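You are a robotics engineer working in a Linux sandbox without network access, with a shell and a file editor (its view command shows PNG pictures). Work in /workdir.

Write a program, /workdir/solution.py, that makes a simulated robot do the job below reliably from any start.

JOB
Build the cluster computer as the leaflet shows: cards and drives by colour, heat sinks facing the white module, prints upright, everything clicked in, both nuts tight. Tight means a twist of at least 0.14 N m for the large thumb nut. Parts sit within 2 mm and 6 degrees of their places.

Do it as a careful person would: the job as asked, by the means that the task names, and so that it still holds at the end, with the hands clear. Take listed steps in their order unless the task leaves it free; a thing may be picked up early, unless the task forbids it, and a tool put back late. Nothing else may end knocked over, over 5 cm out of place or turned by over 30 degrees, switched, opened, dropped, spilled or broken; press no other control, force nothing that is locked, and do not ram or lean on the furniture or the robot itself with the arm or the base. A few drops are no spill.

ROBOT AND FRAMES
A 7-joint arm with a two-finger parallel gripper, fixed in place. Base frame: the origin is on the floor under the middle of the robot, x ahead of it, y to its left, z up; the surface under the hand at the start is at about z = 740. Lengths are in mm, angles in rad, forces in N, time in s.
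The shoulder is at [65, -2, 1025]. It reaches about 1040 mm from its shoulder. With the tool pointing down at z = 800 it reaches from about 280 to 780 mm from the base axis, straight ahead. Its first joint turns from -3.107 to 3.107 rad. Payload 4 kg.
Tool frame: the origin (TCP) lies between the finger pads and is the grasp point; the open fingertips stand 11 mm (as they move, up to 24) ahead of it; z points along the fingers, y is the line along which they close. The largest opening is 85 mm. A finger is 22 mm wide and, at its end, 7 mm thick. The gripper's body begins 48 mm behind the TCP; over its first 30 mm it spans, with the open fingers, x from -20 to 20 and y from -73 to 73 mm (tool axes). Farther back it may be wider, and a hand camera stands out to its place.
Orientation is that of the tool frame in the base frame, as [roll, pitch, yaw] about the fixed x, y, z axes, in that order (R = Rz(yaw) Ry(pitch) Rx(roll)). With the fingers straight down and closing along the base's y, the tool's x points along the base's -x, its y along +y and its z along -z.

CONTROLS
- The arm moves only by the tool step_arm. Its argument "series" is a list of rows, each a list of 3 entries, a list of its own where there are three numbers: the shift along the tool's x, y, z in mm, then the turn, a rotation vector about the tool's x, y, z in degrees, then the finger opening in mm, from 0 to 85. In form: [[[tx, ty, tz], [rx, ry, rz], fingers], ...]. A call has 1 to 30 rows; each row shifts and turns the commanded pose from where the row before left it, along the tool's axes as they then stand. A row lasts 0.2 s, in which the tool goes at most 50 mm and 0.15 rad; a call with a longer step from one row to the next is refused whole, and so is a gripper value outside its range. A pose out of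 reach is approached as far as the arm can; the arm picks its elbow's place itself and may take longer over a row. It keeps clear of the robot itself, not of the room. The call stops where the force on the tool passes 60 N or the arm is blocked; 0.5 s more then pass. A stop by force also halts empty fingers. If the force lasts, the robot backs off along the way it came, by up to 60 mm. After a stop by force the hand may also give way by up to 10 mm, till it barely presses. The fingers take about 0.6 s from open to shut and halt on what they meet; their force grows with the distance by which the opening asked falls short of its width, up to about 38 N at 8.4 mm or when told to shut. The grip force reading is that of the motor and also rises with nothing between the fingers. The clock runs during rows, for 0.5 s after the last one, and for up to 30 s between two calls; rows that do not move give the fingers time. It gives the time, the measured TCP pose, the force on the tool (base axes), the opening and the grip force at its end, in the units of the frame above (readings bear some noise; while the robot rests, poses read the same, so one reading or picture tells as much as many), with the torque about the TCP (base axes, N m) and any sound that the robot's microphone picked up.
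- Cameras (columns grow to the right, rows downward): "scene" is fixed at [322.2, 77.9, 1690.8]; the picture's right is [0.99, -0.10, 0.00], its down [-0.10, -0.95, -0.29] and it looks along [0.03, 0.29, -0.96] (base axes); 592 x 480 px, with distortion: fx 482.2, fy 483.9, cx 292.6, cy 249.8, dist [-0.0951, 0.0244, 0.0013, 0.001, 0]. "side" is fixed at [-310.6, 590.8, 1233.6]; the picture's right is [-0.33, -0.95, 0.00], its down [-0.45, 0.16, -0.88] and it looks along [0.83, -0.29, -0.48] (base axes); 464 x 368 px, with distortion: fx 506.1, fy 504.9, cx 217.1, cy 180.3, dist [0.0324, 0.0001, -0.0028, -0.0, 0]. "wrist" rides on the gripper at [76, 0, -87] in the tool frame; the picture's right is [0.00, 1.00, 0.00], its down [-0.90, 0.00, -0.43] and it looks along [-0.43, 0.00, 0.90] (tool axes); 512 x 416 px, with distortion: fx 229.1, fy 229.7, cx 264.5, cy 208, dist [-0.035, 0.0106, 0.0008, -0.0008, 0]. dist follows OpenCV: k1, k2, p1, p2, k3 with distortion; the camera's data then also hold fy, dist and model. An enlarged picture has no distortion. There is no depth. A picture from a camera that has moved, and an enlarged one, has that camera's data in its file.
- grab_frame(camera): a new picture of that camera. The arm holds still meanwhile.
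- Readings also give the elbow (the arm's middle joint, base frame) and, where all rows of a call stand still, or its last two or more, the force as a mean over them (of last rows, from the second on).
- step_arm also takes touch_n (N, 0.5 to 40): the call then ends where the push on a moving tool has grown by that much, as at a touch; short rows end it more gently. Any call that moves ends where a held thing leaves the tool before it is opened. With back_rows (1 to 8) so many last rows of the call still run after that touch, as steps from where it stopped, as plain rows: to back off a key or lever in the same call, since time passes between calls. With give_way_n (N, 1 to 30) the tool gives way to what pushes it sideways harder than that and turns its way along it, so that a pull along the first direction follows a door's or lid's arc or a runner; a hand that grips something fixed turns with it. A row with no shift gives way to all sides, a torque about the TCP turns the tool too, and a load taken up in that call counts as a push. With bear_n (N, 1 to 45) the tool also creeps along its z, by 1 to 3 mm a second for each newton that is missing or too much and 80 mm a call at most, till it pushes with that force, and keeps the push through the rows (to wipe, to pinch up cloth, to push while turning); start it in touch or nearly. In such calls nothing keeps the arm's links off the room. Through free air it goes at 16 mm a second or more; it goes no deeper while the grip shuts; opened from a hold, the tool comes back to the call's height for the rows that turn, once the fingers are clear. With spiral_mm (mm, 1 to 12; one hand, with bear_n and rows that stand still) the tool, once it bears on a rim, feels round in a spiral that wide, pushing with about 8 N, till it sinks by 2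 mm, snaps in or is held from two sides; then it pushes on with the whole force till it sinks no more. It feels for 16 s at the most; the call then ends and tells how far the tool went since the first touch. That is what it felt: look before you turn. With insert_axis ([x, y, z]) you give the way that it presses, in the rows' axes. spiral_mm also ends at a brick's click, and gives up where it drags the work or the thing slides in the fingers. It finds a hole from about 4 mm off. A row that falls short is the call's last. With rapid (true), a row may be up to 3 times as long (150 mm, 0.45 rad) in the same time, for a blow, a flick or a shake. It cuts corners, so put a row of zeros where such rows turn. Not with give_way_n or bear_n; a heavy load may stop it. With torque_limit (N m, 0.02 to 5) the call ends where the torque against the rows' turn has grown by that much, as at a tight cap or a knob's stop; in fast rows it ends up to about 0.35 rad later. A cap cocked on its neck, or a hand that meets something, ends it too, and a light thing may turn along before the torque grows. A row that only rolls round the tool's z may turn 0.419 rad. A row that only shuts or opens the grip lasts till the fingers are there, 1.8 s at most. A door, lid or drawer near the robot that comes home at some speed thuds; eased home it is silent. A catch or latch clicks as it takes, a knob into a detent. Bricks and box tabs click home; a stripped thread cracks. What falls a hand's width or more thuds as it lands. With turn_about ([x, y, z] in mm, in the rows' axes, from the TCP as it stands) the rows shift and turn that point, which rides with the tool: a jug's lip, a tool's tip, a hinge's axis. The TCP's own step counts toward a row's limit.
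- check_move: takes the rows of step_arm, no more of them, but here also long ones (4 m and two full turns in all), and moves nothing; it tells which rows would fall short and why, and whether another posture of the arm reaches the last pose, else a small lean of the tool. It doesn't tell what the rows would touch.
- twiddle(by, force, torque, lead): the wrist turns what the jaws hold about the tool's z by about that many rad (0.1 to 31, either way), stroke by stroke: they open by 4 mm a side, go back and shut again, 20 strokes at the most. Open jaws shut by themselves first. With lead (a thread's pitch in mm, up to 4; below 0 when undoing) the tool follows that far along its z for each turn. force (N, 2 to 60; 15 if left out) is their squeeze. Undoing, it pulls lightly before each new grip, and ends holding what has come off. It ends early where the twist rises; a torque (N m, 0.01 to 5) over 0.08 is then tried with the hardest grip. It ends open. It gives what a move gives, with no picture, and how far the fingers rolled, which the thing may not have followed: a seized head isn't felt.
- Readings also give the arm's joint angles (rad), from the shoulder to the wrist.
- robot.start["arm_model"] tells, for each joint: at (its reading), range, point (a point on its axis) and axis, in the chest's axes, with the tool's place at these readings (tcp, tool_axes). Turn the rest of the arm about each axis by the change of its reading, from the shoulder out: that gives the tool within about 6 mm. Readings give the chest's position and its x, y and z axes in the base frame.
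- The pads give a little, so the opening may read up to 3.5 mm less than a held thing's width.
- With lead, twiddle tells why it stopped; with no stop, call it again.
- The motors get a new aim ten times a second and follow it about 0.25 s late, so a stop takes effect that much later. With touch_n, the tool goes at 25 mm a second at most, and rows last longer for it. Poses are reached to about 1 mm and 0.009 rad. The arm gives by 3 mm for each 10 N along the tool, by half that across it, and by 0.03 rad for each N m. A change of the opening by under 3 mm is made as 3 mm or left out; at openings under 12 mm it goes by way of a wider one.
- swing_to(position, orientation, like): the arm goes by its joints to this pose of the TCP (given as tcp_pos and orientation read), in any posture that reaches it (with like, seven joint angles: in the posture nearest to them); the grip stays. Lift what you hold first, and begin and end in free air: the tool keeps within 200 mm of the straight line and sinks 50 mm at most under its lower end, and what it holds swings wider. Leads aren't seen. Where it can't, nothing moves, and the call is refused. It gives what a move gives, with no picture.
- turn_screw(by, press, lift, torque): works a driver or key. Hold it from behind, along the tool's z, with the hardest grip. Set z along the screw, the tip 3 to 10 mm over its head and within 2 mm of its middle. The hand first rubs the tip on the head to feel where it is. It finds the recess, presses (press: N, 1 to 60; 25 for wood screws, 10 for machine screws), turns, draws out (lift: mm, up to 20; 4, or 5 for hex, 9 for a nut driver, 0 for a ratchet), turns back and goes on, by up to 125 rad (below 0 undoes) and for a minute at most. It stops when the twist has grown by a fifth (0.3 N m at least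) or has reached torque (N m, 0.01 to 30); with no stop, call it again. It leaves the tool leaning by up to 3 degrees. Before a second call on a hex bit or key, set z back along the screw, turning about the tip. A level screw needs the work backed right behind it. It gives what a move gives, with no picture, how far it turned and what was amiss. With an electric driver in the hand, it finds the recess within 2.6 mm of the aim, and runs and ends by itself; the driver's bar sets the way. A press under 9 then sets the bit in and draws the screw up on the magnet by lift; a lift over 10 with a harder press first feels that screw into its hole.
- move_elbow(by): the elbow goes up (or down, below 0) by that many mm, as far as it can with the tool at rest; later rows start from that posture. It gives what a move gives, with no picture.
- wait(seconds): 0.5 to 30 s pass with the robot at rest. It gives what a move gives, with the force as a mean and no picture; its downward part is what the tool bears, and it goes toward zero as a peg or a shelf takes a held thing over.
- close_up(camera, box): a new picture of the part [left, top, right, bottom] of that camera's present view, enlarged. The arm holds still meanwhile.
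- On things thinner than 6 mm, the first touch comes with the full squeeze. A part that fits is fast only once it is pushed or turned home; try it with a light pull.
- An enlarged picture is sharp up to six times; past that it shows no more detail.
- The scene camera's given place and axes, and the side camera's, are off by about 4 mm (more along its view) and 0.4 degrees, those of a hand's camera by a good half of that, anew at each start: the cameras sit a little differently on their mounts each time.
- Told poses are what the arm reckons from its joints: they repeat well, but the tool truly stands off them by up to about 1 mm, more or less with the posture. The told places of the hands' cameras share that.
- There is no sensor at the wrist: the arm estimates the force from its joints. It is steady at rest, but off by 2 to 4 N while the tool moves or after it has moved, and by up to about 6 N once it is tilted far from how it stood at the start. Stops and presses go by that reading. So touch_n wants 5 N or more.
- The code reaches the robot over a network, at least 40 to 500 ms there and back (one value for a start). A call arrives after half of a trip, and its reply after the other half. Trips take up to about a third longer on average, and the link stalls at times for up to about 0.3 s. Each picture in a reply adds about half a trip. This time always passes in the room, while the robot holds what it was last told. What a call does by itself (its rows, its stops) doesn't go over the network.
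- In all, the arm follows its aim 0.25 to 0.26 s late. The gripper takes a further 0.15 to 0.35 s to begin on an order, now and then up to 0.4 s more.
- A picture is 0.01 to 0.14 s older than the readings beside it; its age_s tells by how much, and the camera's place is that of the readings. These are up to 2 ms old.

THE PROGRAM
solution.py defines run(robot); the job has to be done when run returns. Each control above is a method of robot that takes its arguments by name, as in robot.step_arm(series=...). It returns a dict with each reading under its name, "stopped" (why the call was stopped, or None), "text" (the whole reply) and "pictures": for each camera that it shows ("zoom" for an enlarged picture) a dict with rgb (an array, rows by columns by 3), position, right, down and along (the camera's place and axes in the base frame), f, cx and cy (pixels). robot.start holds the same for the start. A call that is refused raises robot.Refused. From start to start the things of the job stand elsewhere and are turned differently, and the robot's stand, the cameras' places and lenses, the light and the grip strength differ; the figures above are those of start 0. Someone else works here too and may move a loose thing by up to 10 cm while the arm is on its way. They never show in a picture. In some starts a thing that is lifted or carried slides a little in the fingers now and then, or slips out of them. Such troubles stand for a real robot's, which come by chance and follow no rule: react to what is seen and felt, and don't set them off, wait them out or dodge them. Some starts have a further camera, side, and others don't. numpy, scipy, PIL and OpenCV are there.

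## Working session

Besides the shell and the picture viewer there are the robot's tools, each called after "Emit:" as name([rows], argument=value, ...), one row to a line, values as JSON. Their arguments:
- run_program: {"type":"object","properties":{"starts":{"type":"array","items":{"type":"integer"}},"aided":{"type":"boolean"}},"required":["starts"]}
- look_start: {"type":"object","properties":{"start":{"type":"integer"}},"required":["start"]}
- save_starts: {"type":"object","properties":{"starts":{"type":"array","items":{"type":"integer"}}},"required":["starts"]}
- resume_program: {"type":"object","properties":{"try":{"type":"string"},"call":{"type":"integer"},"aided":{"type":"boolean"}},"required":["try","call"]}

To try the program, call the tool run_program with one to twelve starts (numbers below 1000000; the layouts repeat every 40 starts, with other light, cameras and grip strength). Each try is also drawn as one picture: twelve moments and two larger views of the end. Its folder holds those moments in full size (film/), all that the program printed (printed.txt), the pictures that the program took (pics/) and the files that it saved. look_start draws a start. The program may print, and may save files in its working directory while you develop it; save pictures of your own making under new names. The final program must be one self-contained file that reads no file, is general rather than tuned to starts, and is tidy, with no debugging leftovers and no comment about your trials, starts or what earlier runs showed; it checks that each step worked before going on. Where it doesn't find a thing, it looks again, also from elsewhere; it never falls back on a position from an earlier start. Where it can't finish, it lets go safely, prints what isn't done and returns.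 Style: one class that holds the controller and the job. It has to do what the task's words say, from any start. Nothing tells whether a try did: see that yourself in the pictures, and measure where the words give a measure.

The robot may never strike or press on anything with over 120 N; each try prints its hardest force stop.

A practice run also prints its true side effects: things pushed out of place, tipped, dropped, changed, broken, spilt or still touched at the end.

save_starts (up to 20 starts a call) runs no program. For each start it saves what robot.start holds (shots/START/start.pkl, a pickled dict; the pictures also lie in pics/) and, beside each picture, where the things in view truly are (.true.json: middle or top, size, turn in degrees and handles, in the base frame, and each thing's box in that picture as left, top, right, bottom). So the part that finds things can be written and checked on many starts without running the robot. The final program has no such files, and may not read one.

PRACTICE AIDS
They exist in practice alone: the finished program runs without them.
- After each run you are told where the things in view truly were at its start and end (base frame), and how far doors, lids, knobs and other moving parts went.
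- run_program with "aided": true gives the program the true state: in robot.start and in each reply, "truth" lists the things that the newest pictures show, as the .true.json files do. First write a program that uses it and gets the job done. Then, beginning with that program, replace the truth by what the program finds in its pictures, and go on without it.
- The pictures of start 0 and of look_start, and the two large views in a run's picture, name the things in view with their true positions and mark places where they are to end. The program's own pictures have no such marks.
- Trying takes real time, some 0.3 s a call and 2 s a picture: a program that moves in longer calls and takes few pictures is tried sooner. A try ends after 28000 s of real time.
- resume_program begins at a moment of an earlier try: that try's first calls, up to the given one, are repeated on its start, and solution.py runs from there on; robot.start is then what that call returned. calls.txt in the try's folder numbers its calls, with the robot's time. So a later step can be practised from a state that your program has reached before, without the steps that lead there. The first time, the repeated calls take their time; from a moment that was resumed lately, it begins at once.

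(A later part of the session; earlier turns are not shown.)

```bash
cd /workdir && cat src/c_find.py
```

```text
# ---------------------------------------------------------------- finding things by their colours
# A tone is the logarithm of the brightness and of the ratios of red and of blue to green, less that of the mat.

GREY = np.array([0.05, -0.025])
HUES = {'red': (-5, 14, 0.4), 'orange': (-46, 12, 0.42), 'yellow': (-80, 12, 0.35), 'gold': (-72, 14, 0.25),
        'green': (-141, 15, 0.3), 'board': (-135, 25, 0.13), 'blue': (141, 20, 0.3), 'navy': (131, 30, 0.1)}


def ramp(values, low, high):
    return np.clip((values - low) / (high - low), 0, 1)


def tones(image):
    logs = np.log(image + 8.0)
    return np.stack([logs.mean(-1), logs[..., 0] - logs[..., 1], logs[..., 2] - logs[..., 1]], -1)


def mat_tone(views):
    """The tone of the bluish grey that most of the pictures' area shows."""
    values = np.vstack([tones(view.image[::6, ::6]).reshape(-1, 3) for view in views])
    values = values[(norm(values[:, 1:] - (-0.06, 0.04)) < 0.2) & (values[:, 0] > 4.3)]
    if len(values) < 100:
        return np.array([5.0, -0.06, 0.04])
    trials = values[::len(values) // 100]
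    counts = np.array([(norm((values - trial) / (5, 1, 1)) < 0.025).sum() for trial in trials])
    return trials[np.argmax(counts * np.exp(2 * trials[:, 0] + 8 * (trials[:, 2] - trials[:, 1])))]


def likeness(tone, colour):
    """How well tones suit the name of a colour, from 0 to 1."""
    light, tint = tone[..., 0], tone[..., 1:] - GREY
    strength = np.hypot(tint[..., 0], tint[..., 1])
    if colour in HUES:
        hue, span, least = HUES[colour]
        off = np.degrees(abs(wrap(np.arctan2(tint[..., 1], tint[..., 0]) - np.radians(hue))))
        match = ramp(off, span + 10, span) * ramp(strength, 0.7 * least, 1.3 * least)
        return match * ramp(light, -0.1, -0.22) * ramp(strength, 0.45, 0.3) if colour == 'navy' else match
    plain = ramp(strength, 0.2, 0.13)
    if colour == 'white':
        return plain * ramp(tone[..., 1] - tone[..., 2], 0.075, 0.12) * ramp(light, -0.9, -0.6)
    if colour == 'silver':
        return plain * ramp(light, -0.4, 0.0)
    if colour == 'black':
        return plain * ramp(light, -0.35, -0.6)
    if colour == 'mat':
        return ramp(np.hypot(tone[..., 1], tone[..., 2]), 0.07, 0.04) * ramp(light, -0.8, -0.55)
    return plain * ramp(light, -1.1, -0.7)


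def colour_map(view, colour):
    """A picture's likeness to a colour; for 'open', where it shows the room and not the hand."""
    if colour not in view.maps:
        if colour == 'open':
            view.maps[colour] = np.ones(view.image.shape[:2], np.float32)
            for body, at in view.cover:
                for solid in body.solids:
                    points = apply(at, np.vstack([solid.corners, skin(solid)]))
                    points = points[apply(inv(view.camera), points)[:, 2] > 5]
                    if len(points):
                        cv2.fillConvexPoly(view.maps[colour], cv2.convexHull(project(view, points).astype(np.int32)), 0)
        else:
            view.maps[colour] = likeness(tones(view.image) - view.mat, colour).astype(np.float32)
    return view.maps[colour]


def from_above(views, colour, corner, cell, count, heights):
    """A map of where a colour fills all of the given heights, as a mean over the pictures, and their number."""
    total, seen = np.zeros((2, count, count), np.float32)
    for view in views:
        lens = np.array([[view.f, 0, view.centre[0]], [0, view.f, view.centre[1]], [0, 0, 1]]) @ inv(view.camera)[:3]
        warps = [lens @ np.array([[cell, 0, corner[0]], [0, cell, corner[1]], [0, 0, z], [0, 0, 1]]) for z in heights]
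        shown, filled = (np.min([cv2.warpPerspective(colour_map(view, name), warp, (count, count),
                                                     flags=cv2.INTER_LINEAR | cv2.WARP_INVERSE_MAP)
                                 for warp in warps], 0) for name in ('open', colour))
        total += shown * filled
        seen += shown
    return total / np.maximum(seen, 1), seen


def sightings(key, rest, views, centre, radius, most):
    """The likeliest poses of a thing that rests on the table in a given way, judged by its patch of colour."""
    half, middle = abs(rest[:3, :3]) @ key.half, apply(rest, key.centre)
    cell = max(1.0, half[:2].min() / 4)
    corner, count = centre[:2] - radius, int(2 * radius / cell)
    heights = centre[2] + middle[2] + (np.array([-0.8, 0.8]) * half[2] if half[2] > 2 else np.zeros(1))
    filled, _ = from_above(views, key.colour, corner, cell, count, heights)
    margin = max(3.0, half[:2].min() / 2)
    steps = cell * np.arange(-int((norm(half[:2]) + 2 * margin) / cell), int((norm(half[:2]) + 2 * margin) / cell) + 1)
    grid = np.stack(np.meshgrid(steps, steps), -1)
    disc = key.round and abs(rest[2, 2]) > 0.9
    yaws = np.linspace(0, np.pi, 1 if disc else int(np.clip(8 * half[:2].max() / half[:2].min(), 18, 36)), False)
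    best, best_yaw = np.zeros((2, count, count), np.float32)
    for yaw in yaws:
        outside = norm(grid) - half[0] if disc else (abs(grid @ pose(turn=yaw * Z)[:2, :2]) - half[:2]).max(-1)
        inner, outer = outside < -0.3, (outside > 0.7) & (outside < 0.7 + margin)
        score = cv2.filter2D(filled, -1, inner / inner.sum() - outer / outer.sum())
        best_yaw[score > best], best = yaw, np.maximum(best, score)
    peaks = np.argwhere((best > 0.12) & (best == cv2.dilate(best, np.ones((9, 9)))))
    peaks = sorted(peaks, key=lambda peak: -best[tuple(peak)])[:most]
    return [pose(np.r_[corner + cell * peak[::-1], centre[2]], float(best_yaw[tuple(peak)]) * Z)
            @ pose(-middle * (1, 1, 0)) @ rest for peak in peaks]


def face_points(solid):
    """Points spread over a solid's faces, and the normals there."""
    shares = np.array([(a, b) for a in (-0.75, -0.25, 0.25, 0.75) for b in (-0.75, -0.25, 0.25, 0.75)])
    normals = np.repeat(np.vstack([np.eye(3), -np.eye(3)]), len(shares), 0)
    points = np.vstack([np.insert(shares, k, side, 1) for side in (1, -1) for k in range(3)])
    if solid.round:
        points[:, :2] = unit(points[:, :2]) * np.where(normals[:, 2:] == 0, 1, 0.7)
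        normals[:, :2] = points[:, :2] * (normals[:, 2:] == 0)
    return solid.centre + points * solid.half, normals


def colour_match(thing, at, views, others=()):
    """How well the pictures show a shape's colours where they should, from 0 to 1."""
    matches = []
    for solid in thing.solids:
        if solid.colour:
            points, normals = face_points(solid)
            total = weight = 0.0
            for view in views:
                eye = apply(inv(at), view.camera[:3, 3])
                facing = (unit(eye - points) * normals).sum(1)
                keep = np.flatnonzero(facing > 0.15)
                keep = keep[in_sight(points[keep], at, view, others)]
                keep = keep[~hidden(points[keep], eye, thing.solids, own=True)]
                if len(keep):
                    pixels = project(view, apply(at, points[keep]))[None]
                    total += sample(colour_map(view, solid.colour), pixels)[0] @ facing[keep]
                    weight += facing[keep].sum()
            if weight > 0.5:
                matches.append(total / weight)
    return (np.mean(matches) + np.min(matches)) / 2 if matches else 0.0


def shading(part, at, views):
    """By how much the points of a part that should look darker than their opposites do so."""
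    total = 0.0
    for view in views:
        sides = [part.shade, part.shade * (-1, -1, 1)]
        keep = np.intersect1d(*(in_sight(points, at, view, ()) for points in sides))
        if len(keep):
            dark, light = (sample(view.image, project(view, apply(at, points[keep]))[None]).mean() for points in sides)
            total += np.log(light / dark) * len(keep) / len(part.shade)
    return total


def best_views(thing, at, views, most=3):
    """Those pictures that show most of a shape, in most detail."""
    points = thing.skin[::4]
    worth = [len(in_sight(points, at, view, ())) ** 2 * view.f / norm(view.camera[:3, 3] - at[:3, 3]) for view in views]
    return [views[k] for k in np.argsort(worth)[::-1][:most] if worth[k] > 0.2 * max(worth) and worth[k] > 0]


def settle(part, at, views, others, spread):
    """Fits a loose thing to pictures, and rates the result by its edges and its colours."""
    tilt = 0.1 if part.kind == 'backplane' or abs(at[2, 2]) < 0.99 else 0.004
    frame = pose(apply(at, part.shape.middle))
    spin = 1e-4 if part.turns > 2 and abs(at[2, 2]) > 0.99 else spread / max(part.shape.radius, 20)
    found = fit(part.shape, at, views, others, (spread, spread, 0.6 + 30 * tilt, tilt, tilt, spin), frame,
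                (spread, spread / 2, 0.6, 0.3))
    if part.shade is not None and shading(part, found.at, views) < 0:
        found = fit(part.shape, found.at @ pose(turn=np.pi * Z), views, others,
                    (1, 1, 0.6 + 30 * tilt, tilt, tilt, spin), frame, (0.6, 0.3))
    found.match = colour_match(part.shape, found.at, views, others)
    found.score = found.support * min(1.0, found.match / 0.6)
    return found


def search(part, rests, views, centre, radius, others):
    """The best rated place of a thing round a point on the table, apart from the places of other things."""
    guesses = []
    for rest in rests:
        for at in sightings(part.key, rest, views, centre, radius, 12):
            shown = best_views(part.shape, at, views)
            spot = apply(at, part.key.centre)
            if any(distance(apply(inv(frame), spot)[None], other.solids) < 2 for other, frame in others):
                continue
            for turn in (0, np.pi) if part.kind in ('chassis', 'backplane', 'card') else (0,):
                guess = pose(spot, turn * Z) @ pose(-spot) @ at
                guesses.append((colour_match(part.shape, guess, shown), guess, shown))
    best = SimpleNamespace(score=0.0, at=None)
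    for match, guess, shown in sorted(guesses, key=lambda entry: -entry[0])[:8]:
        if match > 0.15:
            for slope in (0, -0.15, 0.15, -0.3, 0.3) if part.kind == 'backplane' else (0,):
                found = settle(part, guess @ pose(turn=slope * Y), shown, others, max(2.5, part.shape.radius / 25))
                best = max(best, found, key=lambda entry: entry.score)
    return best


def leaflet(views, centre):
    """The most evident leaflet behind a point, searched as a sloping sheet of white; None if there is none."""
    cell, count, slope = 6.0, 260, np.radians(60)
    corner, heights = centre[:2] - cell * count / 2, (0, 8, 30, 70, 130)
    maps = [from_above(views, 'white', corner, cell, count, [centre[2] + height]) for height in heights]
    steps = cell * np.arange(-36, 37)
    grid = np.stack(np.meshgrid(steps, steps), -1)
    best = (0.0, None)
    for yaw in bearing(centre) - np.pi / 2 + np.arange(-0.8, 0.8, 0.04):
        along, back = np.moveaxis(grid @ pose(turn=yaw * Z)[:2, :2], -1, 0)
        score = 0.0
        for height, (white, seen) in zip(heights, maps):
            row = ramp(abs(back - (height / np.tan(slope) if height else -12)), 8, 0) * (abs(along) < LEAFLET_WIDTH / 2)
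            score += cv2.filter2D(white - 0.3 * seen.clip(0, 1) if height else -2 * white, -1, row / row.sum())
        if score.max() > best[0]:
            peak = np.unravel_index(score.argmax(), score.shape)
            best = (score.max(), pose(np.r_[corner + cell * np.array(peak[::-1]), centre[2]], yaw * Z))
    if best[1] is None:
        return None
    sheet = leaflet_shape(3)
    placed = fit(sheet, best[1] @ pose(turn=slope * X), views, (), (10, 10, 2, 0.01, 1e-3, 0.04), best[1], (10, 5, 2.5, 1.2))
    return placed.at, best[0], placed.support, colour_match(sheet, placed.at, views)
```

```bash
cd /workdir && cat src/d_job.py
```

```text
# ---------------------------------------------------------------- the controller and the job

class Trouble(Exception):
    """A step that didn't work out."""


class Builder:
    """Moves the arm, looks through its cameras and builds the kit, one part after the other."""

    def __init__(self, robot):
        self.robot = robot
        self.table = 740.0
        self.chassis = None
        self.chassis_shape = chassis_shape()
        self.parts = kit()
        self.leaflets = []
        self.held = None
        self.in_hand = None
        self.sightings = []
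        self.camera_error = np.eye(4)
        self.bias = np.zeros(3)
        self.mat = None
        self.note(robot.start)
        self.gap = min(85.0, robot.start['finger_gap'])
        wrist = robot.start['pictures']['wrist']
        self.mount = inv(self.tool) @ self.camera_pose(wrist)
        self.lens = self.view_of(wrist)

    # ------------------------------------------------------------ moving

    def note(self, reply):
        """Takes in the readings of a reply."""
        self.state = reply
        self.tool = pose(reply['tcp_pos'] + self.bias, Rotation.from_euler('xyz', reply['orientation']).as_matrix())

    def follow(self, poses, **options):
        """Leads the tool through closely spaced poses; tells whether it got to the last one."""
        poses = [self.tool] + poses
        steps = [offset(a, b) for a, b in zip(poses, poses[1:])]
        rows = [[step[:3].round(3).tolist(), np.degrees(step[3:]).round(3).tolist(), float(self.gap)] for step in steps]
        for first in range(0, len(rows), 30):
            self.note(self.robot.step_arm(series=rows[first:first + 30], **options))
            miss = offset(poses[min(first + 30, len(rows))], self.tool)
            if self.state['stopped'] or norm(miss[:3]) > 8 or norm(miss[3:]) > 0.05:
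                return False
        return True

    def move(self, *goals, stride=45.0, pause=0, **options):
        """Moves the tool to one pose after the other, then rests for some rows."""
        poses = [self.tool]
        for goal in goals:
            twist = np.clip(self.state['joint angles'][6], -1, 1) if len(poses) == 1 else 0.0
            poses += path(poses[-1], goal, stride, twist)
        return self.follow(poses[1:] + [poses[-1]] * pause, **options)

    def nudge(self, goal, **options):
        """A fine move; it leaves out a turn that is too small for the arm to make."""
        if norm(offset(self.tool, goal)[3:]) < 0.009:
            point = self.in_hand[:3, 3] if self.held else np.zeros(3)
            goal = pose(apply(goal, point) - apply(self.tool, point)) @ self.tool
        return self.move(goal, **options)

    def set_gap(self, gap):
        self.gap = gap
        self.move(pause=1)

    def aloft(self, tool, extra=0.0):
        """The pose over a given one at which the hand and its load pass over all but the leaflets."""
        tops = [apply(at, body.corners)[:, 2].max() for body, at in self.surroundings(tall=False)]
        lowest = apply(tool, hand_shape(round(self.gap), False).corners)[:, 2].min()
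        if self.held:
            lowest = min(lowest, apply(tool @ self.in_hand, self.held.shape.corners)[:, 2].min())
        return drawn_in(raised(tool, max(max(tops + [self.table + 100]) + 20 + extra - lowest, 0)))

    def travel(self, goal):
        """Goes to a pose by way of free air."""
        step = offset(self.tool, goal)
        way = [goal]
        if norm(step[:3]) > 25 or norm(step[3:]) > 0.2:
            for extra in range(0, 200, 40):
                way = [self.aloft(self.tool, extra), self.aloft(goal, extra), goal]
                if all(self.room(tool, self.leaflets) > 14 for tool in path(way[0], way[1], 25)[:-1]):
                    break
        if not self.move(*way):
            raise Trouble('the arm was held up on its way')

    def room(self, tool, others):
        """How near the hand and its load come to other things at a pose."""
        bodies = [(hand_shape(round(self.gap)), tool)] + ([(self.held.shape, tool @ self.in_hand)] if self.held else [])
        return min(clearance(body, at, others) for body, at in bodies)

    def swing(self, tool):
        """Goes to a pose in free air by the joints, so that the elbow ends up straight over the arm."""
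        direction, *_, twist = posture(tool)
        try:
            self.note(self.robot.swing_to(position=tool[:3, 3].tolist(),
                                          orientation=Rotation.from_matrix(tool[:3, :3]).as_euler('xyz').tolist(),
                                          like=[direction, 0.4, 0.0, 1.4, 0.0, 1.3, twist]))
        except self.robot.Refused:
            self.travel(tool)

    # ------------------------------------------------------------ looking

    @staticmethod
    def camera_pose(picture):
        axes = np.c_[picture['right'], picture['down'], picture['along']]
        return pose(picture['position'], Rotation.from_matrix(axes).as_matrix())

    def view_of(self, picture):
        return SimpleNamespace(camera=self.camera_pose(picture), f=picture['f'], cover=[], rgb=picture['rgb'],
                               maps={}, mat=self.mat,
                               centre=np.array([picture['cx'], picture['cy']]),
                               image=cv2.GaussianBlur(picture['rgb'].astype(np.float32), (0, 0), 1.0))

    def look(self, points):
        """An enlarged picture from the wrist that shows these points."""
        self.lens.camera = self.tool @ self.mount
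        size = np.array(self.lens.image.shape[1::-1])
        pixels = np.clip(project(self.lens, points), 0, size)
        middle, half = (pixels.max(0) + pixels.min(0)) / 2, np.maximum(np.ptp(pixels, axis=0) / 2 + 6, size / 12)
        return self.enlarge(np.r_[np.clip(middle - half, 0, size - 40), np.clip(middle + half, 40, size)])

    def look_round(self):
        """Two enlarged pictures that show all that the wrist camera sees past the fingers."""
        size = np.tile(self.lens.image.shape[1::-1], 2)
        return [self.enlarge(size * box) for box in ((0, 0, 0.57, 0.57), (0.43, 0, 1, 0.57))]

    def enlarge(self, box):
        reply = self.robot.close_up(camera='wrist', box=[int(value) for value in box])
        view = self.view_of(reply['pictures']['zoom'])
        view.told = view.camera
        self.reckon(view.told)
        view.tool = self.tool
        view.camera = view.told @ self.camera_error
        view.cover = [(hand_shape(round(min(self.state['finger_gap'], 85)), False), self.tool)]
        return view

    def reckon(self, camera):
        """Reconciles the tool's readings with the told places of the wrist camera, which are steadier."""
        self.sightings.append((self.tool[:3, :3], camera[:3, 3] - self.state['tcp_pos'],
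                               self.tool[:3, :3].T @ camera[:3, :3]))
        turns, gaps, mounts = map(np.array, zip(*self.sightings))
        terms = np.vstack([np.c_[turn, np.eye(3)] for turn in turns] + [0.2 * np.eye(6)[:3]])
        solution = np.linalg.lstsq(terms, np.r_[gaps.ravel(), 0.2 * CAMERA_MOUNT], rcond=None)[0]
        self.mount, self.bias = pose(solution[:3], Rotation.from_matrix(mounts.mean(0)).as_matrix()), solution[3:]
        self.tool = camera @ inv(self.mount)

    def viewpoint(self, target, yaw, height):
        """The upright tool pose from which the camera, this high over a point, has it well clear of the fingers."""
        tool = pointing_down((0, 0, 0), yaw)
        tool[:3, 3] = target + height * Z - apply(tool @ self.mount, (0, 0, 0)) + 0.15 * height * tool[:3, 0]
        return leaned(tool, target)

    def surroundings(self, apart_from=None, tall=True):
        """The known things on the table, each as a shape and its pose."""
        things = [(part.shape, part.at) for part in self.parts
                  if part.at is not None and part is not apart_from and part is not self.held]
        if self.chassis is not None:
            things.append((self.chassis_shape, self.chassis))
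        return things + (self.leaflets if tall else [])

    def find_chassis(self):
        """Looks for the chassis, first in the direction in which the scene camera looks."""
        scene = self.camera_pose(self.robot.start['pictures']['scene'])
        ahead = bearing(apply(scene, (self.table - scene[2, 3]) / scene[2, 2] * Z))
        thing = model('chassis', self.chassis_shape, self.chassis_shape.solids[0])
        for turn, radius in ((0, 500), (-0.5, 560), (0.5, 560), (0, 380), (-1.1, 480), (1.1, 480), (0, 660)):
            spot = apply(pose(SHOULDER * (1, 1, 0), (ahead + turn) * Z), (radius, 0, self.table))
            self.swing(self.viewpoint(spot, ahead + turn, 420))
            views = self.look_round()
            for view in views:
                view.mat = mat_tone(views)
            found = search(thing, [np.eye(4)], views, spot, 400, ())
            if found.score > 0.45:
                self.chassis = found.at
                return
        raise Trouble('the chassis is nowhere to be seen')

    def survey(self, spots, height):
        """Pictures from over places round the chassis, each given as outward from it and to its left."""
        views = []
        for outward, left in spots:
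            spot = apply(pose(self.chassis[:3, 3], bearing(self.chassis[:3, 3]) * Z), (outward, left, 0))
            self.travel(self.viewpoint(spot, bearing(spot), height))
            views += self.look_round()
        return views

    def calibrate(self):
        """Measures the chassis from several sides, and with it how the wrist camera sits on its mount."""
        centre = apply(self.chassis, (0, 10, 10))
        outward = bearing(centre)
        views = []
        for twist, height in ((-2.0, 230), (-0.7, 290), (0.7, 230), (2.0, 290)):
            self.travel(self.viewpoint(centre, outward + twist, height))
            views.append(self.look(apply(self.chassis, self.chassis_shape.corners * 1.1)))
            if len(views) == 1:
                self.chassis = fit(self.chassis_shape, self.chassis, views, (), (10, 10, 1, 0.001, 0.001, 0.1),
                                   widths=(6, 3, 1.5, 0.8)).at
        stiffness = np.diag(np.array([20, 20, 0.5, 1e-4, 1e-4, 0.1, 3, 3, 3, 0.005, 0.005, 0.005]) ** -2.0)
        start, step = pose(np.r_[self.chassis[:2, 3], self.table], heading(self.chassis) * Z), np.zeros(12)
        for width in (2.5, 1.5, 0.8, 0.5, 0.3):
            searches = [edge_search(self.chassis_shape, self.chassis, view, (), 3 * width) for view in views]
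            for _ in range(4):
                normal, pull = stiffness.copy(), -stiffness @ step
                for found in filter(None, searches):
                    error, trust = edge_errors(found, self.chassis, width)
                    slopes = np.c_[edge_slopes(found, self.chassis, self.chassis),
                                   -edge_slopes(found, self.chassis, found.view.camera)]
                    normal += (slopes.T * trust * 0.15 / width) @ slopes
                    pull += (slopes.T * trust * 0.15 / width) @ error
                step += np.linalg.solve(normal, pull)
                self.chassis, self.camera_error = moved(start, step[:6]), moved(np.eye(4), step[6:])
                for view in views:
                    view.camera = view.told @ self.camera_error
        self.table, self.mat = self.chassis[2, 3], mat_tone(views)
        return views

    # ------------------------------------------------------------ choosing a grip

    def strain(self, tool, gap, others, lift):
        """How awkward a tool pose is: infinite if it is out of reach or the hand has no room there."""
        if not (in_reach(tool) and in_reach(raised(tool, lift))):
            return np.inf
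        hand = hand_shape(round(gap))
        if apply(tool, hand.corners)[:, 2].min() < self.table + 0.5:
            return np.inf
        room = min(clearance(hand, tool @ pose(-back * Z), others, 8.0) for back in (0, 25))
        if room < 0.5:
            return np.inf
        return (8 - room) / 8 + 2 * lean(tool) + max(0, abs(posture(tool)[5]) - 2.2)

    def best_pose(self, part, at, hold, spare, lift):
        """The least awkward pose for holding a part that lies at a place, and how awkward it is."""
        others = self.surroundings(apart_from=part)
        choices = [at @ pose(turn=2 * np.pi * turn / part.turns * Z) for turn in range(part.turns)]
        choices.sort(key=lambda choice: abs(posture(choice @ hold.tool)[5] - posture(self.tool)[5]))
        best = (np.inf, None)
        for rank, choice in enumerate(choices):
            if best[0] > 0.05 * rank:
                cost = 0.05 * rank + self.strain(choice @ hold.tool, hold.width + spare, others, lift)
                best = min(best, (cost, choice), key=lambda pair: pair[0])
        return best

    def plan(self, part, target):
        """The best hold for bringing a part to a target, with its poses at both ends; None if there is none."""
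        best, least = None, np.inf
        for hold in sorted(part.holds, key=lambda hold: hold.cost):
            if hold.cost >= least:
                break
            taking, source = self.best_pose(part, part.at, hold, 10, part.stand + 15)
            if hold.cost + taking < least:
                leaving, goal = self.best_pose(part, target, hold, 6, part.entry + 10)
                if hold.cost + taking + leaving < least:
                    best, least = SimpleNamespace(hold=hold, source=source, goal=goal), hold.cost + taking + leaving
        return best

    # ------------------------------------------------------------ taking a part

    def measure(self, part, views, spread=5.0):
        """Refines the pose of a loose part."""
        tilt = 0.1 if part.name == 'backplane' else 0.005
        found = fit(part.shape, part.at, views, self.surroundings(apart_from=part),
                    (spread, spread, 0.5 + 30 * tilt, tilt, tilt, 0.03 * spread if part.turns < 12 else 1e-4),
                    widths=(spread / 2, spread / 4, 0.5, 0.3))
        part.at = found.at
        return found

    def take(self, part, target):
        """Picks a part up in a way that suits its target; gives the pose that it is to have there."""
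        plan = self.plan(part, target)
        if plan is None:
            raise Trouble(f'there is no room to take the {part.name}')
        part.at, hold = plan.source, plan.hold
        self.gap = 85.0
        self.travel(drawn_in(part.at @ hold.tool @ pose(-55 * Z)))
        views = [self.look(apply(part.at, part.shape.corners * 1.2))]
        found = self.measure(part, views)
        if found.support < 0.4 or colour_match(part.shape, part.at, views) < 0.3:
            self.travel(self.viewpoint(part.at[:3, 3], heading(self.tool), 330))
            part.at = search(part, [pose(part.stand * Z)], self.look_round(), np.r_[part.at[:2, 3], self.table], 130,
                             self.surroundings(apart_from=part)).at
            return self.take(part, target)
        self.gap = min(85.0, hold.width + 10)
        grasp = part.at @ hold.tool
        self.move(grasp @ pose(-35 * Z), pause=2)
        if not self.nudge(grasp, touch_n=8):
            raise Trouble(f'the fingers met something by the {part.name}')
        views.append(self.look(apply(part.at, part.shape.corners * 1.1)))
        self.measure(part, views, 1.5)
        self.set_gap(0.0)
        if abs(self.state['finger_gap'] - hold.width + 1.5) > 3:
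            raise Trouble(f'the fingers missed the {part.name}')
        self.held, self.hold = part, hold
        step = offset(hold.tool, inv(part.at) @ self.tool) * (1, 0, 1, 0, 1, 0)
        self.in_hand = inv(moved(hold.tool, step))
        self.move(raised(self.tool, part.stand + 15), stride=10)
        return plan.goal

    def feel(self, view, spread=2.0):
        """Measures how the held part sits between the fingers."""
        frame = view.tool @ pose(15 * Z)
        found = fit(self.held.shape, view.tool @ self.in_hand, [view], (),
                    (spread, 0.7, spread, 0.01, 0.04 * spread, 0.01), frame, widths=(spread, spread / 2, 0.5, 0.3))
        self.in_hand = inv(view.tool) @ found.at
        return found

    # ------------------------------------------------------------ building a part in

    def assembly(self):
        """The chassis with all that is built into it, as one shape."""
        return joined([(self.chassis_shape, np.eye(4))] + [(part.shape, part.seat) for part in self.parts if part.done])

    def sight(self, seat):
        """Measures the held part and its seat in one picture; gives the tool pose that has the part seated."""
        part = self.held
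        points = np.vstack([apply(at, part.shape.corners * 1.1) for at in (self.tool @ self.in_hand, self.chassis @ seat)])
        view = self.look(np.vstack([points, apply(self.chassis @ seat, 25 * np.array([X, Y, -X, -Y]))]))
        held = self.feel(view, 1.0)
        found = fit(self.assembly(), self.chassis, [view], [(part.shape, held.at)], (1, 1, 0.3, 0.002, 0.002, 0.005),
                    self.chassis @ seat, widths=(1.0, 0.5, 0.3))
        self.chassis = pose(np.r_[(found.at + self.chassis)[:2, 3] / 2, self.table], heading(found.at + self.chassis) * Z)
        for other in self.parts:
            if other.done:
                other.at = self.chassis @ other.seat
        return found.at @ seat @ inv(self.in_hand)

    def short_of(self, seated):
        """How far the held part is from its seat: sideways, and in height."""
        step = (self.tool @ self.in_hand - seated @ self.in_hand)[:3, 3]
        return norm(step[:2]), step[2]

    def push(self, force):
        """Pushes straight down up to a force; tells whether a click was heard."""
        self.move(raised(self.tool, -0.6 * force - 12), stride=2, touch_n=force)
        return self.heard_click()

    def feel_in(self, force, width):
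        """Feels round for the opening under the held part, then pushes; tells whether a click was heard."""
        self.move(pause=5, bear_n=force, spiral_mm=width, insert_axis=(self.tool[:3, :3].T @ -Z).tolist())
        return self.heard_click()

    def heard_click(self):
        return any(line.startswith('heard') and ('snap' in line or 'click' in line)
                   for line in self.state['text'].splitlines())

    def line_up(self, seat, height):
        """Brings the held part exactly over its seat; gives the tool pose that has it seated."""
        seated = self.sight(seat)
        for _ in range(3):
            self.nudge(raised(seated, height), stride=15)
            seated = self.sight(seat)
            if self.short_of(seated)[0] < 0.6:
                break
        return seated

    def insert(self, seat):
        """Sets the held part into its seat; tells whether it clicked."""
        part = self.held
        self.travel(raised(self.chassis @ seat, part.entry + 15) @ inv(self.in_hand))
        seated = self.line_up(seat, part.entry + 3)
        self.move(raised(self.tool, -part.entry - 12), touch_n=8, stride=5)
        clicked = self.heard_click()
        seated = self.sight(seat)
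        if part.name == 'nut':
            return False
        if self.short_of(seated)[1] > 6.5:
            clicked |= self.feel_in(10, 2.5)
            seated = self.sight(seat)
        for force in (10, 13, 16, 19):
            if not clicked:
                clicked |= self.push(force)
        self.sight(seat)
        return clicked

    def let_go(self):
        """Opens the fingers and draws them back."""
        self.set_gap(min(85.0, self.hold.width + 6))
        self.held = None
        clear = drawn_in(self.tool @ pose(-45 * Z))
        self.move(clear) or self.move(clear)

    def press_home(self, part):
        """Presses on a part that stands in its seat; tells whether it clicked."""
        top = part.shape.corners[:, 2].max()
        spot = apply(part.at, (13 if part.name == 'backplane' else 0, 0, top))
        tool = pointing_down(spot + finger_reach(0) * Z, heading(self.tool))
        self.gap = 0.0
        self.move(raised(tool, 12), pause=3)
        self.move(raised(tool, -6), touch_n=8, stride=5)
        clicked = self.heard_click() | self.push(35)
        self.move(raised(tool, 30)) or self.move(raised(tool, 30))
        return clicked
```

```bash
cd /workdir; cat w/mk.sh w/devlog.py w/dev.py w/td.py w/tl.py w/tp.py w/brief.sh w/show.py w/mont.py
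```

```text
#!/bin/bash
cat /workdir/src/[a-d]_*.py /workdir/w/devlog.py - > /workdir/solution.py


# ===== development only
import time, pickle, os, traceback
np.set_printoptions(suppress=True, precision=2, linewidth=200)
START = int(os.getcwd().split('start')[-1]) if 'start' in os.getcwd() else 0
LOG = open('log.txt', 'w'); T0 = time.time(); CNT = SimpleNamespace(call=0, pic=0, fit=0)
def log(*a): print(*a, file=LOG, flush=True)
def deg(v): return np.round(np.asarray(v) * [1, 1, 1, 57.3, 57.3, 57.3], 2)
def pp(f): return np.r_[f[:3, 3], np.degrees([heading(f), np.arccos(min(1, abs(f[2, 2])))])].round(1)
def extra(st):
    known = ('clock', 'tcp_pos', 'orientation', 'force', 'wrist_torque', 'finger_gap', 'grasp_force', 'joint', 'elbow', 'chest', 'mean force', 'stops so far')
    return ' | '.join(l for l in st['text'].split('\n') if not l.startswith(known))
class Spy:
    def __init__(s, r): s.r = r; s.start = r.start; s.Refused = r.Refused
    def __getattr__(s, n):
        def f(**k):
            CNT.call += 1; out = getattr(s.r, n)(**k)
            if n not in ('close_up', 'grab_frame', 'step_arm'): log(f'  #{CNT.call}', n, {a: np.round(b, 2).tolist() for a, b in k.items() if a != 'series'}, out.get('tcp_pos'), 'F', out.get('force'), 'T', out.get('wrist_torque'), out.get('finger_gap'), f"t={out.get('clock')}", out.get('stopped') or '', extra(out))
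            elif n == 'step_arm' and extra(out): log(f'  #{CNT.call} says', extra(out).replace('the force on the tool changed by as much as was asked; the commanded pose now lies on the row\'s line, as far along as the tool got', 'touch'))
            if 'truth' in out: s.truth = {t['name'] + str(t['centre'][:2]): t for t in out['truth']}
            return out
        return f
_fit = fit
def overlay(v, items, others=()):
    im = np.clip(v.rgb * 1.25, 0, 255).astype(np.uint8)
    for th, at, col in items:
        pl = edges_in_view(th, at, v, others)[0]
        for p in project(v, apply(at, pl)): cv2.circle(im, (int(p[0] * 16), int(p[1] * 16)), 13, col, -1, cv2.LINE_AA, 4)
    return im
QUIET = [0]
def fit(thing, at, views, others, spread, frame=None, *a, **k):
    r = _fit(thing, at, views, others, spread, frame, *a, **k)
    if QUIET[0]: return r
    import sys
    who = sys._getframe(1).f_code.co_name; v = views[-1]
    if who not in ('settle',): log(f'    fit[{who}] pic{getattr(v, "n", "?")} step', deg(r.step), f'sup {r.support:.2f} n {r.seen:.0f} at', pp(r.at))
    if hasattr(v, 'n'):
        base = getattr(v, 'drawn', None); im = overlay(v, [(thing, r.at, (255, 0, 255) if base is None else (0, 255, 255))], others)
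        if base is not None: im = np.where((im != np.clip(v.rgb * 1.25, 0, 255).astype(np.uint8)).any(2)[..., None], im, base)
        v.drawn = im; os.makedirs('ov', exist_ok=True); cv2.imwrite(f'ov/{v.n:03d}.jpg', im[..., ::-1])
    return r
class Dev(Builder):
    def __init__(s, robot, state=None):
        spy = Spy(robot)
        if state: spy.start = {**robot.start, 'pictures': pickle.load(open('/workdir/shots/0/start.pkl', 'rb'))['pictures']}
        Builder.__init__(s, spy)
        if state: s.load(f'/workdir/runs/{state}.pkl'); s.note(robot.start)
    def follow(s, poses, **k):
        goal = poses[-1]
        ok = Builder.follow(s, poses, **k)
        log(f'  #{CNT.call} move', pp(goal), 'miss', deg(offset(goal, s.tool)), k or '', 'F', s.state['force'], 'gap', s.state['finger_gap'], f"t={s.state['clock']}", '' if ok else 'STOP')
        return ok
    def enlarge(s, *a, **k):
        v = Builder.enlarge(s, *a, **k); CNT.pic += 1; v.n = CNT.pic
        os.makedirs('views', exist_ok=True)
        pickle.dump(dict(n=v.n, camera=v.camera, told=v.told, f=v.f, centre=v.centre, rgb=v.rgb, tool=v.tool, gap=s.state['finger_gap'], chassis=s.chassis, in_hand=s.in_hand, held=s.held and s.held.name, parts=[(p.name, p.at, p.done) for p in s.parts]), open(f'views/{v.n:03d}.pkl', 'wb'))
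        return v
    def save(s, tag):
        d = {k: v for k, v in vars(s).items() if k not in ('robot', 'parts', 'held', 'state', 'chassis_shape')}
        d['_parts'] = [{k: v for k, v in vars(p).items() if k in ('at', 'done')} for p in s.parts]
        d['_held'] = None if s.held is None else [p is s.held for p in s.parts].index(True)
        d['_call'] = CNT.call; pickle.dump(d, open(f'state_{tag}.pkl', 'wb')); log(f'== saved {tag} at call {CNT.call} t={s.state["clock"]} real {time.time() - T0:.0f} cpu {time.process_time():.0f}')
    def load(s, f):
        d = pickle.load(open(f, 'rb'))
        for p, q in zip(s.parts, d.pop('_parts')): vars(p).update(q)
        CNT.call = d.pop('_call', 134); h = d.pop('_held'); s.held = None if h is None else s.parts[h]
        vars(s).update(d); s.state = s.robot.start
    def cheat(s, start):
        import sys; sys.path.insert(0, '/workdir/w'); from lay import things
        T = things(start % 40)
        for t in T:
            at = pose(np.r_[t['centre'][:2], t['foot_top_z'][0]], np.radians(t['yaw']) * Z); n = t['name'].split()
            if n[-1] == 'chassis': s.chassis = at @ pose(-10 * Y); continue
            for p in s.parts:
                if p.at is None and p.name.split()[-1] == n[-1] and (len(p.name.split()) == 1 or p.name.split()[0] == n[0]):
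                    p.at = at @ pose(-2 * X) if n[-1] == 'card' else at @ pose(turn=np.pi * Z * (n[-1] == 'guide')); break
    def cheat0(s):
        s.cheat(0); N = {p.name: p for p in s.parts}
        N['blue card'].at = pose((245.5, 506.5, 744), np.radians(-42) * Z) @ pose(-2 * X); N['blue drive'].at = pose((593, 263, 745), np.radians(-42) * Z)
        for p, xy in zip([p for p in s.parts if p.name == 'nut'], ((567.5, 367.3), (614.5, 335.7))): p.at = pose(xy + (740,))
    def orbit(s, tag, heights=(210, 250, 210, 250)):
        centre = apply(s.chassis, (0, 10, 20)); outward = np.arctan2(*(centre - SHOULDER)[1::-1]); s.gap = 85
        for twist, h in zip((-2.0, -0.7, 0.7, 2.0), heights):
            s.travel(s.viewpoint(centre, outward + twist, h)); v = s.look(apply(s.chassis, s.chassis_shape.corners * 1.05)); log('orbit', tag, v.n)
    def truths(s, word):
        out = s.robot.grab_frame(camera='scene')
        for t in out.get('truth', []):
            if word in t['name']: log('   TRUTH', t['name'], apply(inv(s.chassis), t['centre']).round(1), t['foot_top_z'], t['yaw'], t['tilt'])
    def simple(s, k):
        p = s.parts[k]; log('=====', k, p.name)
        goal = s.take(p, s.chassis @ p.seat); seat = inv(s.chassis) @ goal
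        s.feel(s.look(apply(s.tool @ s.in_hand, p.shape.corners * 1.1)))
        clicked = s.insert(seat)
        if p.name == 'nut': s.save(f'nut{k}'); return
        s.let_go(); p.at = s.chassis @ p.seat; p.done = True; s.truths(p.name.split()[-1])
        s.save(str(k))
    def sight(s, seat):
        m = Builder.sight(s, seat); log('    sight miss', deg(offset(m @ s.in_hand, s.tool @ s.in_hand)), 'in hand', deg(offset(s.hold.tool, inv(s.in_hand)))); return m
    def plan(s, part, target):
        t0 = time.process_time(); r = Builder.plan(s, part, target)
        log('    plan', r and (r.hold.width, r.hold.tool[:3, 3], round(r.hold.cost, 2), posture(r.source @ r.hold.tool), posture(r.goal @ r.hold.tool)), f'{time.process_time() - t0:.1f}s'); return r
import sys,pickle,glob,json
sys.path.insert(0,'/workdir/w')
from show import tile
import numpy as np
np.set_printoptions(suppress=True,precision=2,linewidth=160)
for f in sorted(glob.glob('/workdir/src/[a-c]_*.py')): exec(compile(open(f).read(),f,'exec'))
def rawview(pic,gap=85,tool=None,fix=np.eye(4)):
    R=np.c_[pic['right'],pic['down'],pic['along']]; u,_,vt=np.linalg.svd(R)
    told=pose(pic['position'],u@vt)
    img=cv2.GaussianBlur(pic['rgb'].astype(np.float32),(0,0),1.0)
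    v=SimpleNamespace(told=told,camera=told@fix,f=pic['f'],centre=np.array([pic['cx'],pic['cy']]),image=img,rgb=pic['rgb'],cover=[])
    if tool is not None: v.cover=[(hand_shape(gap,False),tool)]; v.tool=tool
    return v
def toolpose(r): return pose(r['tcp_pos'],Rotation.from_euler('xyz',r['orientation']).as_matrix())
def ortho(v,at,xr,yr,z,s):
    xs=np.arange(xr[0],xr[1],1/s); ys=np.arange(yr[1],yr[0],-1/s)
    G=np.stack(list(np.meshgrid(xs,ys))+[np.full((len(ys),len(xs)),float(z))],-1)
    im=sample(v.rgb,project(v,apply(at,G))).copy()
    return im
def grid(im,xr,yr,s,step=10):
    o=im.copy()
    for x in np.arange(np.ceil(xr[0]/step)*step,xr[1],step): cv2.line(o,(int(round((x-xr[0])*s)),0),(int(round((x-xr[0])*s)),9999),(255,255,0) if x else (255,0,0),1)
    for y in np.arange(np.ceil(yr[0]/step)*step,yr[1],step): cv2.line(o,(0,int(round((yr[1]-y)*s))),(9999,int(round((yr[1]-y)*s))),(255,255,0) if y else (255,0,0),1)
    return cv2.addWeighted(o,0.25,im,0.75,0)
def draw(v,items,s=1,others=(),gain=1.0):
    im=cv2.resize(np.clip(v.rgb*gain,0,255).astype(np.uint8),None,fx=s,fy=s,interpolation=cv2.INTER_CUBIC)
    for th,at in items:
        pl,_,w,_=edges_in_view(th,at,v,[o for o in list(items)+list(others) if o[1] is not at])
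        for p in (project(v,apply(at,pl))+0.5)*s-0.5: cv2.circle(im,(int(p[0]*16),int(p[1]*16)),14,(255,0,255),-1,cv2.LINE_AA,4)
    return im
def bundle(build,P,free,views,at,dofs=(0,1,5),fix=np.eye(4),fixfree=False,widths=(2,1.2,0.8,0.5,0.35,0.25,0.25),per_view=0,verbose=True,others=()):
    """fit model params, pose, hand-eye (and small per-view shifts)"""
    P=dict(P); nv=len(views); pv=np.zeros((nv,6))
    def cams(fix,pv):
        for v,q in zip(views,pv): v.camera=moved(v.told@fix,q)
    for w in widths:
        cams(fix,pv); th=build(**P)
        F=[edge_search(th,at,v,others,3*w) for v in views]
        for it in range(3):
            cams(fix,pv); n00=len(th.edges); th=build(**P)
            if len(th.edges)!=n00: break
            A=[];b=[];W=[]
            ths=[build(**{**P,k:P[k]+1e-3}) for k in free] if it==0 else ths; th0=th if it==0 else th0
            for iv,f in enumerate(F):
                if f is None: continue
                def pl(t):
                    eye=apply(inv(at),f.view.camera[:3,3]); e=t.edges[f.number]
                    ax=e[:,:3]-e[:,9:10]*(e[:,3:6]+e[:,6:9]); ray=unit(eye-ax); a=(ray*e[:,3:6]).sum(1); bb=(ray*e[:,6:9]).sum(1)
                    out=np.where(((a>0)&(bb>0))[:,None],e[:,3:6]+e[:,6:9],abs(bb)[:,None]*e[:,3:6]+abs(a)[:,None]*e[:,6:9])
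                    return ax+e[:,9:10]*unit(out)
                if len(th.edges)!=(n0:=getattr(f,'n0',len(th.edges))): continue
                f.n0=n0
                f.place=pl(th); p0=pl(th0)
                e,t=edge_errors(f,at,w); J=edge_slopes(f,at,at)
                Jp=np.array([((pl(x)-p0)*J[:,:3]).sum(1)/1e-3 if len(x.edges)==n0 else 0*e for x in ths]).reshape(len(free),len(e)).T
                rel=inv(f.view.camera)@at; loc=apply(rel,f.place); push=J[:,:3]@rel[:3,:3].T
                Jc=-np.c_[push,np.cross(loc,push)]
                Jv=np.zeros((len(e),6*nv)); Jv[:,6*iv:6*iv+6]=Jc
                A.append(np.c_[J[:,list(dofs)],Jp,Jc,Jv]);b.append(e);W.append(t)
            if not A: break
            A=np.vstack(A);b=np.concatenate(b);W=np.concatenate(W)/max(w,0.3)**2
            nd,nf=len(dofs),len(free)
            pri=np.r_[np.full(nd,1e-4),np.full(nf,0.5),(1/np.array([3,3,3,.01,.01,.01])**2 if fixfree else np.full(6,1e12)),np.tile(1/np.array([per_view+1e-6]*3+[per_view/400+1e-9]*3)**2,nv)]
            cur=np.r_[np.zeros(nd+nf),offset(np.eye(4),fix)*fixfree,pv.ravel()]
            H=A.T@(A*W[:,None])+np.diag(pri); d=np.linalg.solve(H,A.T@(W*b)-pri*cur)
            s=np.zeros(6); s[list(dofs)]=d[:nd]; at=moved(at,s)
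            for k,x in zip(free,d[nd:nd+nf]): P[k]+=x
            fix=moved(fix,d[nd+nf:nd+nf+6]); pv+=d[nd+nf+6:].reshape(nv,6)
    cams(fix,pv)
    if verbose:
        sd=np.sqrt(np.diag(np.linalg.inv(H)))
        print('at',at[:3,3],np.degrees(Rotation.from_matrix(at[:3,:3]).as_euler('xyz')),'rms',np.sqrt((W*b*b).sum()/W.sum()).round(3),'trust',(W.mean()*max(w,.3)**2).round(2))
        print(' '.join(f'{k}={P[k]:.2f}' for k in free))
        if fixfree: print('fix',offset(np.eye(4),fix)*[1,1,1,57.3,57.3,57.3])
    return P,at,fix,pv
def loadview(run,n):
    d=pickle.load(open(glob.glob(f'/workdir/runs/{run:03d}_*/views/{n:03d}.pkl')[0],'rb'))
    v=SimpleNamespace(**d); v.image=cv2.GaussianBlur(v.rgb.astype(np.float32),(0,0),1.0); v.cover=[(hand_shape(round(min(v.gap,85)),False),v.tool)]
    return v
def loadviews(d,ns=None):
    out=[]
    for f in sorted(glob.glob(f'/workdir/runs/{d}/views/*.pkl')):
        if ns is not None and int(f[-7:-4]) not in ns: continue
        v=SimpleNamespace(**pickle.load(open(f,'rb'))); v.image=cv2.GaussianBlur(v.rgb.astype(np.float32),(0,0),1.0); v.cover=[(hand_shape(round(min(v.gap,85)),False),v.tool)]
        out.append(v)
    return out
from lay import things
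def truth_parts(start):
    P=kit(); ch=None
    for t in things(start%40):
        at=pose(np.r_[t['centre'][:2],t['foot_top_z'][0]],np.radians(t['yaw'])*Z); n=t['name'].split()
        if n[-1]=='chassis': ch=at@pose(-10*Y); continue
        for p in P:
            if p.at is None and p.name.split()[-1]==n[-1] and (len(p.name.split())==1 or p.name.split()[0]==n[0]):
                p.at=at@pose(-2*X) if n[-1]=='card' else at@pose(turn=np.pi*Z*(n[-1]=='guide')); p.tilt=t['tilt']
                if n[-1]=='backplane': p.at[2,3]=t['centre'][2]-6.3
                break
    return ch,P
def prep(V):
    m=mat_tone(V)
    for v in V: v.maps={}; v.mat=m
    return m
def sceneview(d):
    p=pickle.load(open(f'/workdir/runs/{d}/scene0.pkl','rb')); p=p.get('pictures',{'zoom':p})['zoom']; v=rawview(p); prep([v]); return v
exec(open('/workdir/w/dev.py').read())
import time
def prep(V):
    m=mat_tone(V)
    for v in V: v.maps={}; v.mat=m
    return m
for d in sys.argv[1:]:
    s=int(d.split('start')[1]); V=loadviews(d,range(7,15)); m=prep(V); ch=V[0].chassis; _,T=truth_parts(s)
    print('=====',d,m); P=kit(); known=[(chassis_shape(),ch)]; out=[]; t0=time.time()
    for p in sorted(P,key=lambda p:p.kind in('pillar','fan','drive')):
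        r=search(p,[pose(p.stand*Z)],V,apply(ch,(0,20,0)),450,known)
        if r.at is None: out.append(f'{p.name}: NONE'); continue
        p.at=r.at; known.append((p.shape,r.at))
        c=[(norm((t.at-r.at)[:2,3]),np.degrees(wrap(heading(r.at)-heading(t.at)))) for t in T if t.name==p.name and t.at is not None]
        e=min(c) if c else None
        out.append(f"{p.name}: {r.support:.2f}/{r.match:.2f} "+(f"e{e[0]:.1f} {e[1]:.0f}°" if e else str(apply(inv(ch),r.at[:3,3])[:2].round()))+(' BAD' if e and e[0]>3 else ''))
    print(' | '.join(out),f'{time.time()-t0:.1f}s')
    tile([draw(v,known) for v in V],4,out=f'/workdir/w/det{s}.png',scale=0.8)
exec(open('/workdir/w/dev.py').read())
import time; ims=[]
for d in sorted(glob.glob('/workdir/runs/021_*')):
    d=d.split('/')[-1]; V=loadviews(d,range(7,15)); prep(V); ch=V[0].chassis; t0=time.time(); F=pose(ch[:3,3],(bearing(ch[:3,3])-np.pi/2)*Z); L=[]; C=[list(v.cover) for v in V]
    for _ in range(3):
        r=leaflet(V,apply(ch,(0,20,0)))
        if r is None: break
        L.append(r)
        for v in V: v.cover.append((leaflet_shape(3),r[0])); del v.maps['open']
    for v,c in zip(V,C): v.cover=c
    print(d[9:],' '.join(f"({apply(inv(F),at[:3,3])[0]:.0f},{apply(inv(F),at[:3,3])[1]:.0f},{np.degrees(wrap(heading(at)-heading(F))):.0f}|{p:.2f} {s:.2f} {c:.2f})" for at,p,s,c in L),round(time.time()-t0,1))
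    ims+=[cv2.resize(draw(v,[(leaflet_shape(3),l[0]) for l in L[:2]]),(300,244),interpolation=cv2.INTER_AREA) for v in (V[2],V[3],V[5])]
tile(ims,6)
exec(open('/workdir/w/dev.py').read()); exec(open('/workdir/src/d_job.py').read())
import time
for s in range(40):
    d=pickle.load(open(f'/workdir/shots/{s}/start.pkl','rb')); b=Builder(SimpleNamespace(start=d)); ch,P=truth_parts(s); b.chassis=ch; b.parts=P; out=[]
    for p in P:
        if p.at is None: continue
        if p.kind=='backplane' and p.tilt>3: out.append(f'bp tilt {p.tilt}')
        r=b.plan(p,ch@p.seat); o=p.at[:3,3]-SHOULDER
        if r is None: out.append(f'{p.name} NONE r={norm(o[:2]):.0f} yaw-bearing={np.degrees(wrap(heading(p.at)-np.arctan2(o[1],o[0]))):.0f} at {apply(inv(ch),p.at[:3,3])[:2].round()}')
        elif r.hold.cost>0: out.append(f'{p.name} c{r.hold.cost:.1f} lean{np.degrees(lean(r.source@r.hold.tool)):.0f}')
        p.at=ch@p.seat
    o=ch[:3,3]-SHOULDER; print(s,f'ch r={norm(o[:2]):.0f} rel={np.degrees(wrap(heading(ch)+np.pi/2-np.arctan2(o[1],o[0]))):.0f}',' | '.join(out),flush=True)
#!/bin/bash
# brief view of a log: parts, stops, sounds, sights
grep -E "=====|heard|sight miss|touch_n|spiral|first touch|TRUTH|Trouble|Error|==" "$1" | grep -v "says stopped in row [0-9]*: touch$" | sed -E "s/'insert_axis': \[[^]]*\]//; s/the commanded pose is now the measured one//; s/ +/ /g; s/move \[[^]]*\] //" | cut -c1-170
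import pickle,sys,cv2,numpy as np
def tile(ims,cols,out='/workdir/w/m.png',scale=1.0,labels=None):
    ims=[cv2.resize(np.ascontiguousarray(i[...,::-1]),None,fx=scale,fy=scale,interpolation=cv2.INTER_AREA if scale<1 else cv2.INTER_CUBIC) for i in ims]
    h=max(i.shape[0] for i in ims);w=max(i.shape[1] for i in ims)
    M=np.zeros(((len(ims)+cols-1)//cols*h,cols*w,3),np.uint8)
    for k,i in enumerate(ims):
        if labels: cv2.putText(i,str(labels[k]),(3,12),cv2.FONT_HERSHEY_SIMPLEX,0.45,(0,255,255),1)
        M[k//cols*h:k//cols*h+i.shape[0],k%cols*w:k%cols*w+i.shape[1]]=i
    cv2.imwrite(out,M)
import sys,cv2,numpy as np
def mont(files,out,cols=3,scale=1.0,crop=None):
    ims=[]
    for f in files:
        im=cv2.imread(f)
        if crop: im=im[crop[1]:crop[3],crop[0]:crop[2]]
        im=cv2.resize(im,None,fx=scale,fy=scale,interpolation=cv2.INTER_CUBIC if scale>1 else cv2.INTER_AREA)
        cv2.putText(im,f[-28:],(3,12),cv2.FONT_HERSHEY_SIMPLEX,0.4,(0,255,255),1)
        ims.append(im)
    h=max(i.shape[0] for i in ims);w=max(i.shape[1] for i in ims)
    rows=(len(ims)+cols-1)//cols
    M=np.zeros((rows*h,cols*w,3),np.uint8)
    for k,i in enumerate(ims):
        M[k//cols*h:k//cols*h+i.shape[0],k%cols*w:k%cols*w+i.shape[1]]=i
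    cv2.imwrite(out,M)
if __name__=='__main__':
    mont(sys.argv[4:],sys.argv[1],int(sys.argv[2]),float(sys.argv[3]))
```

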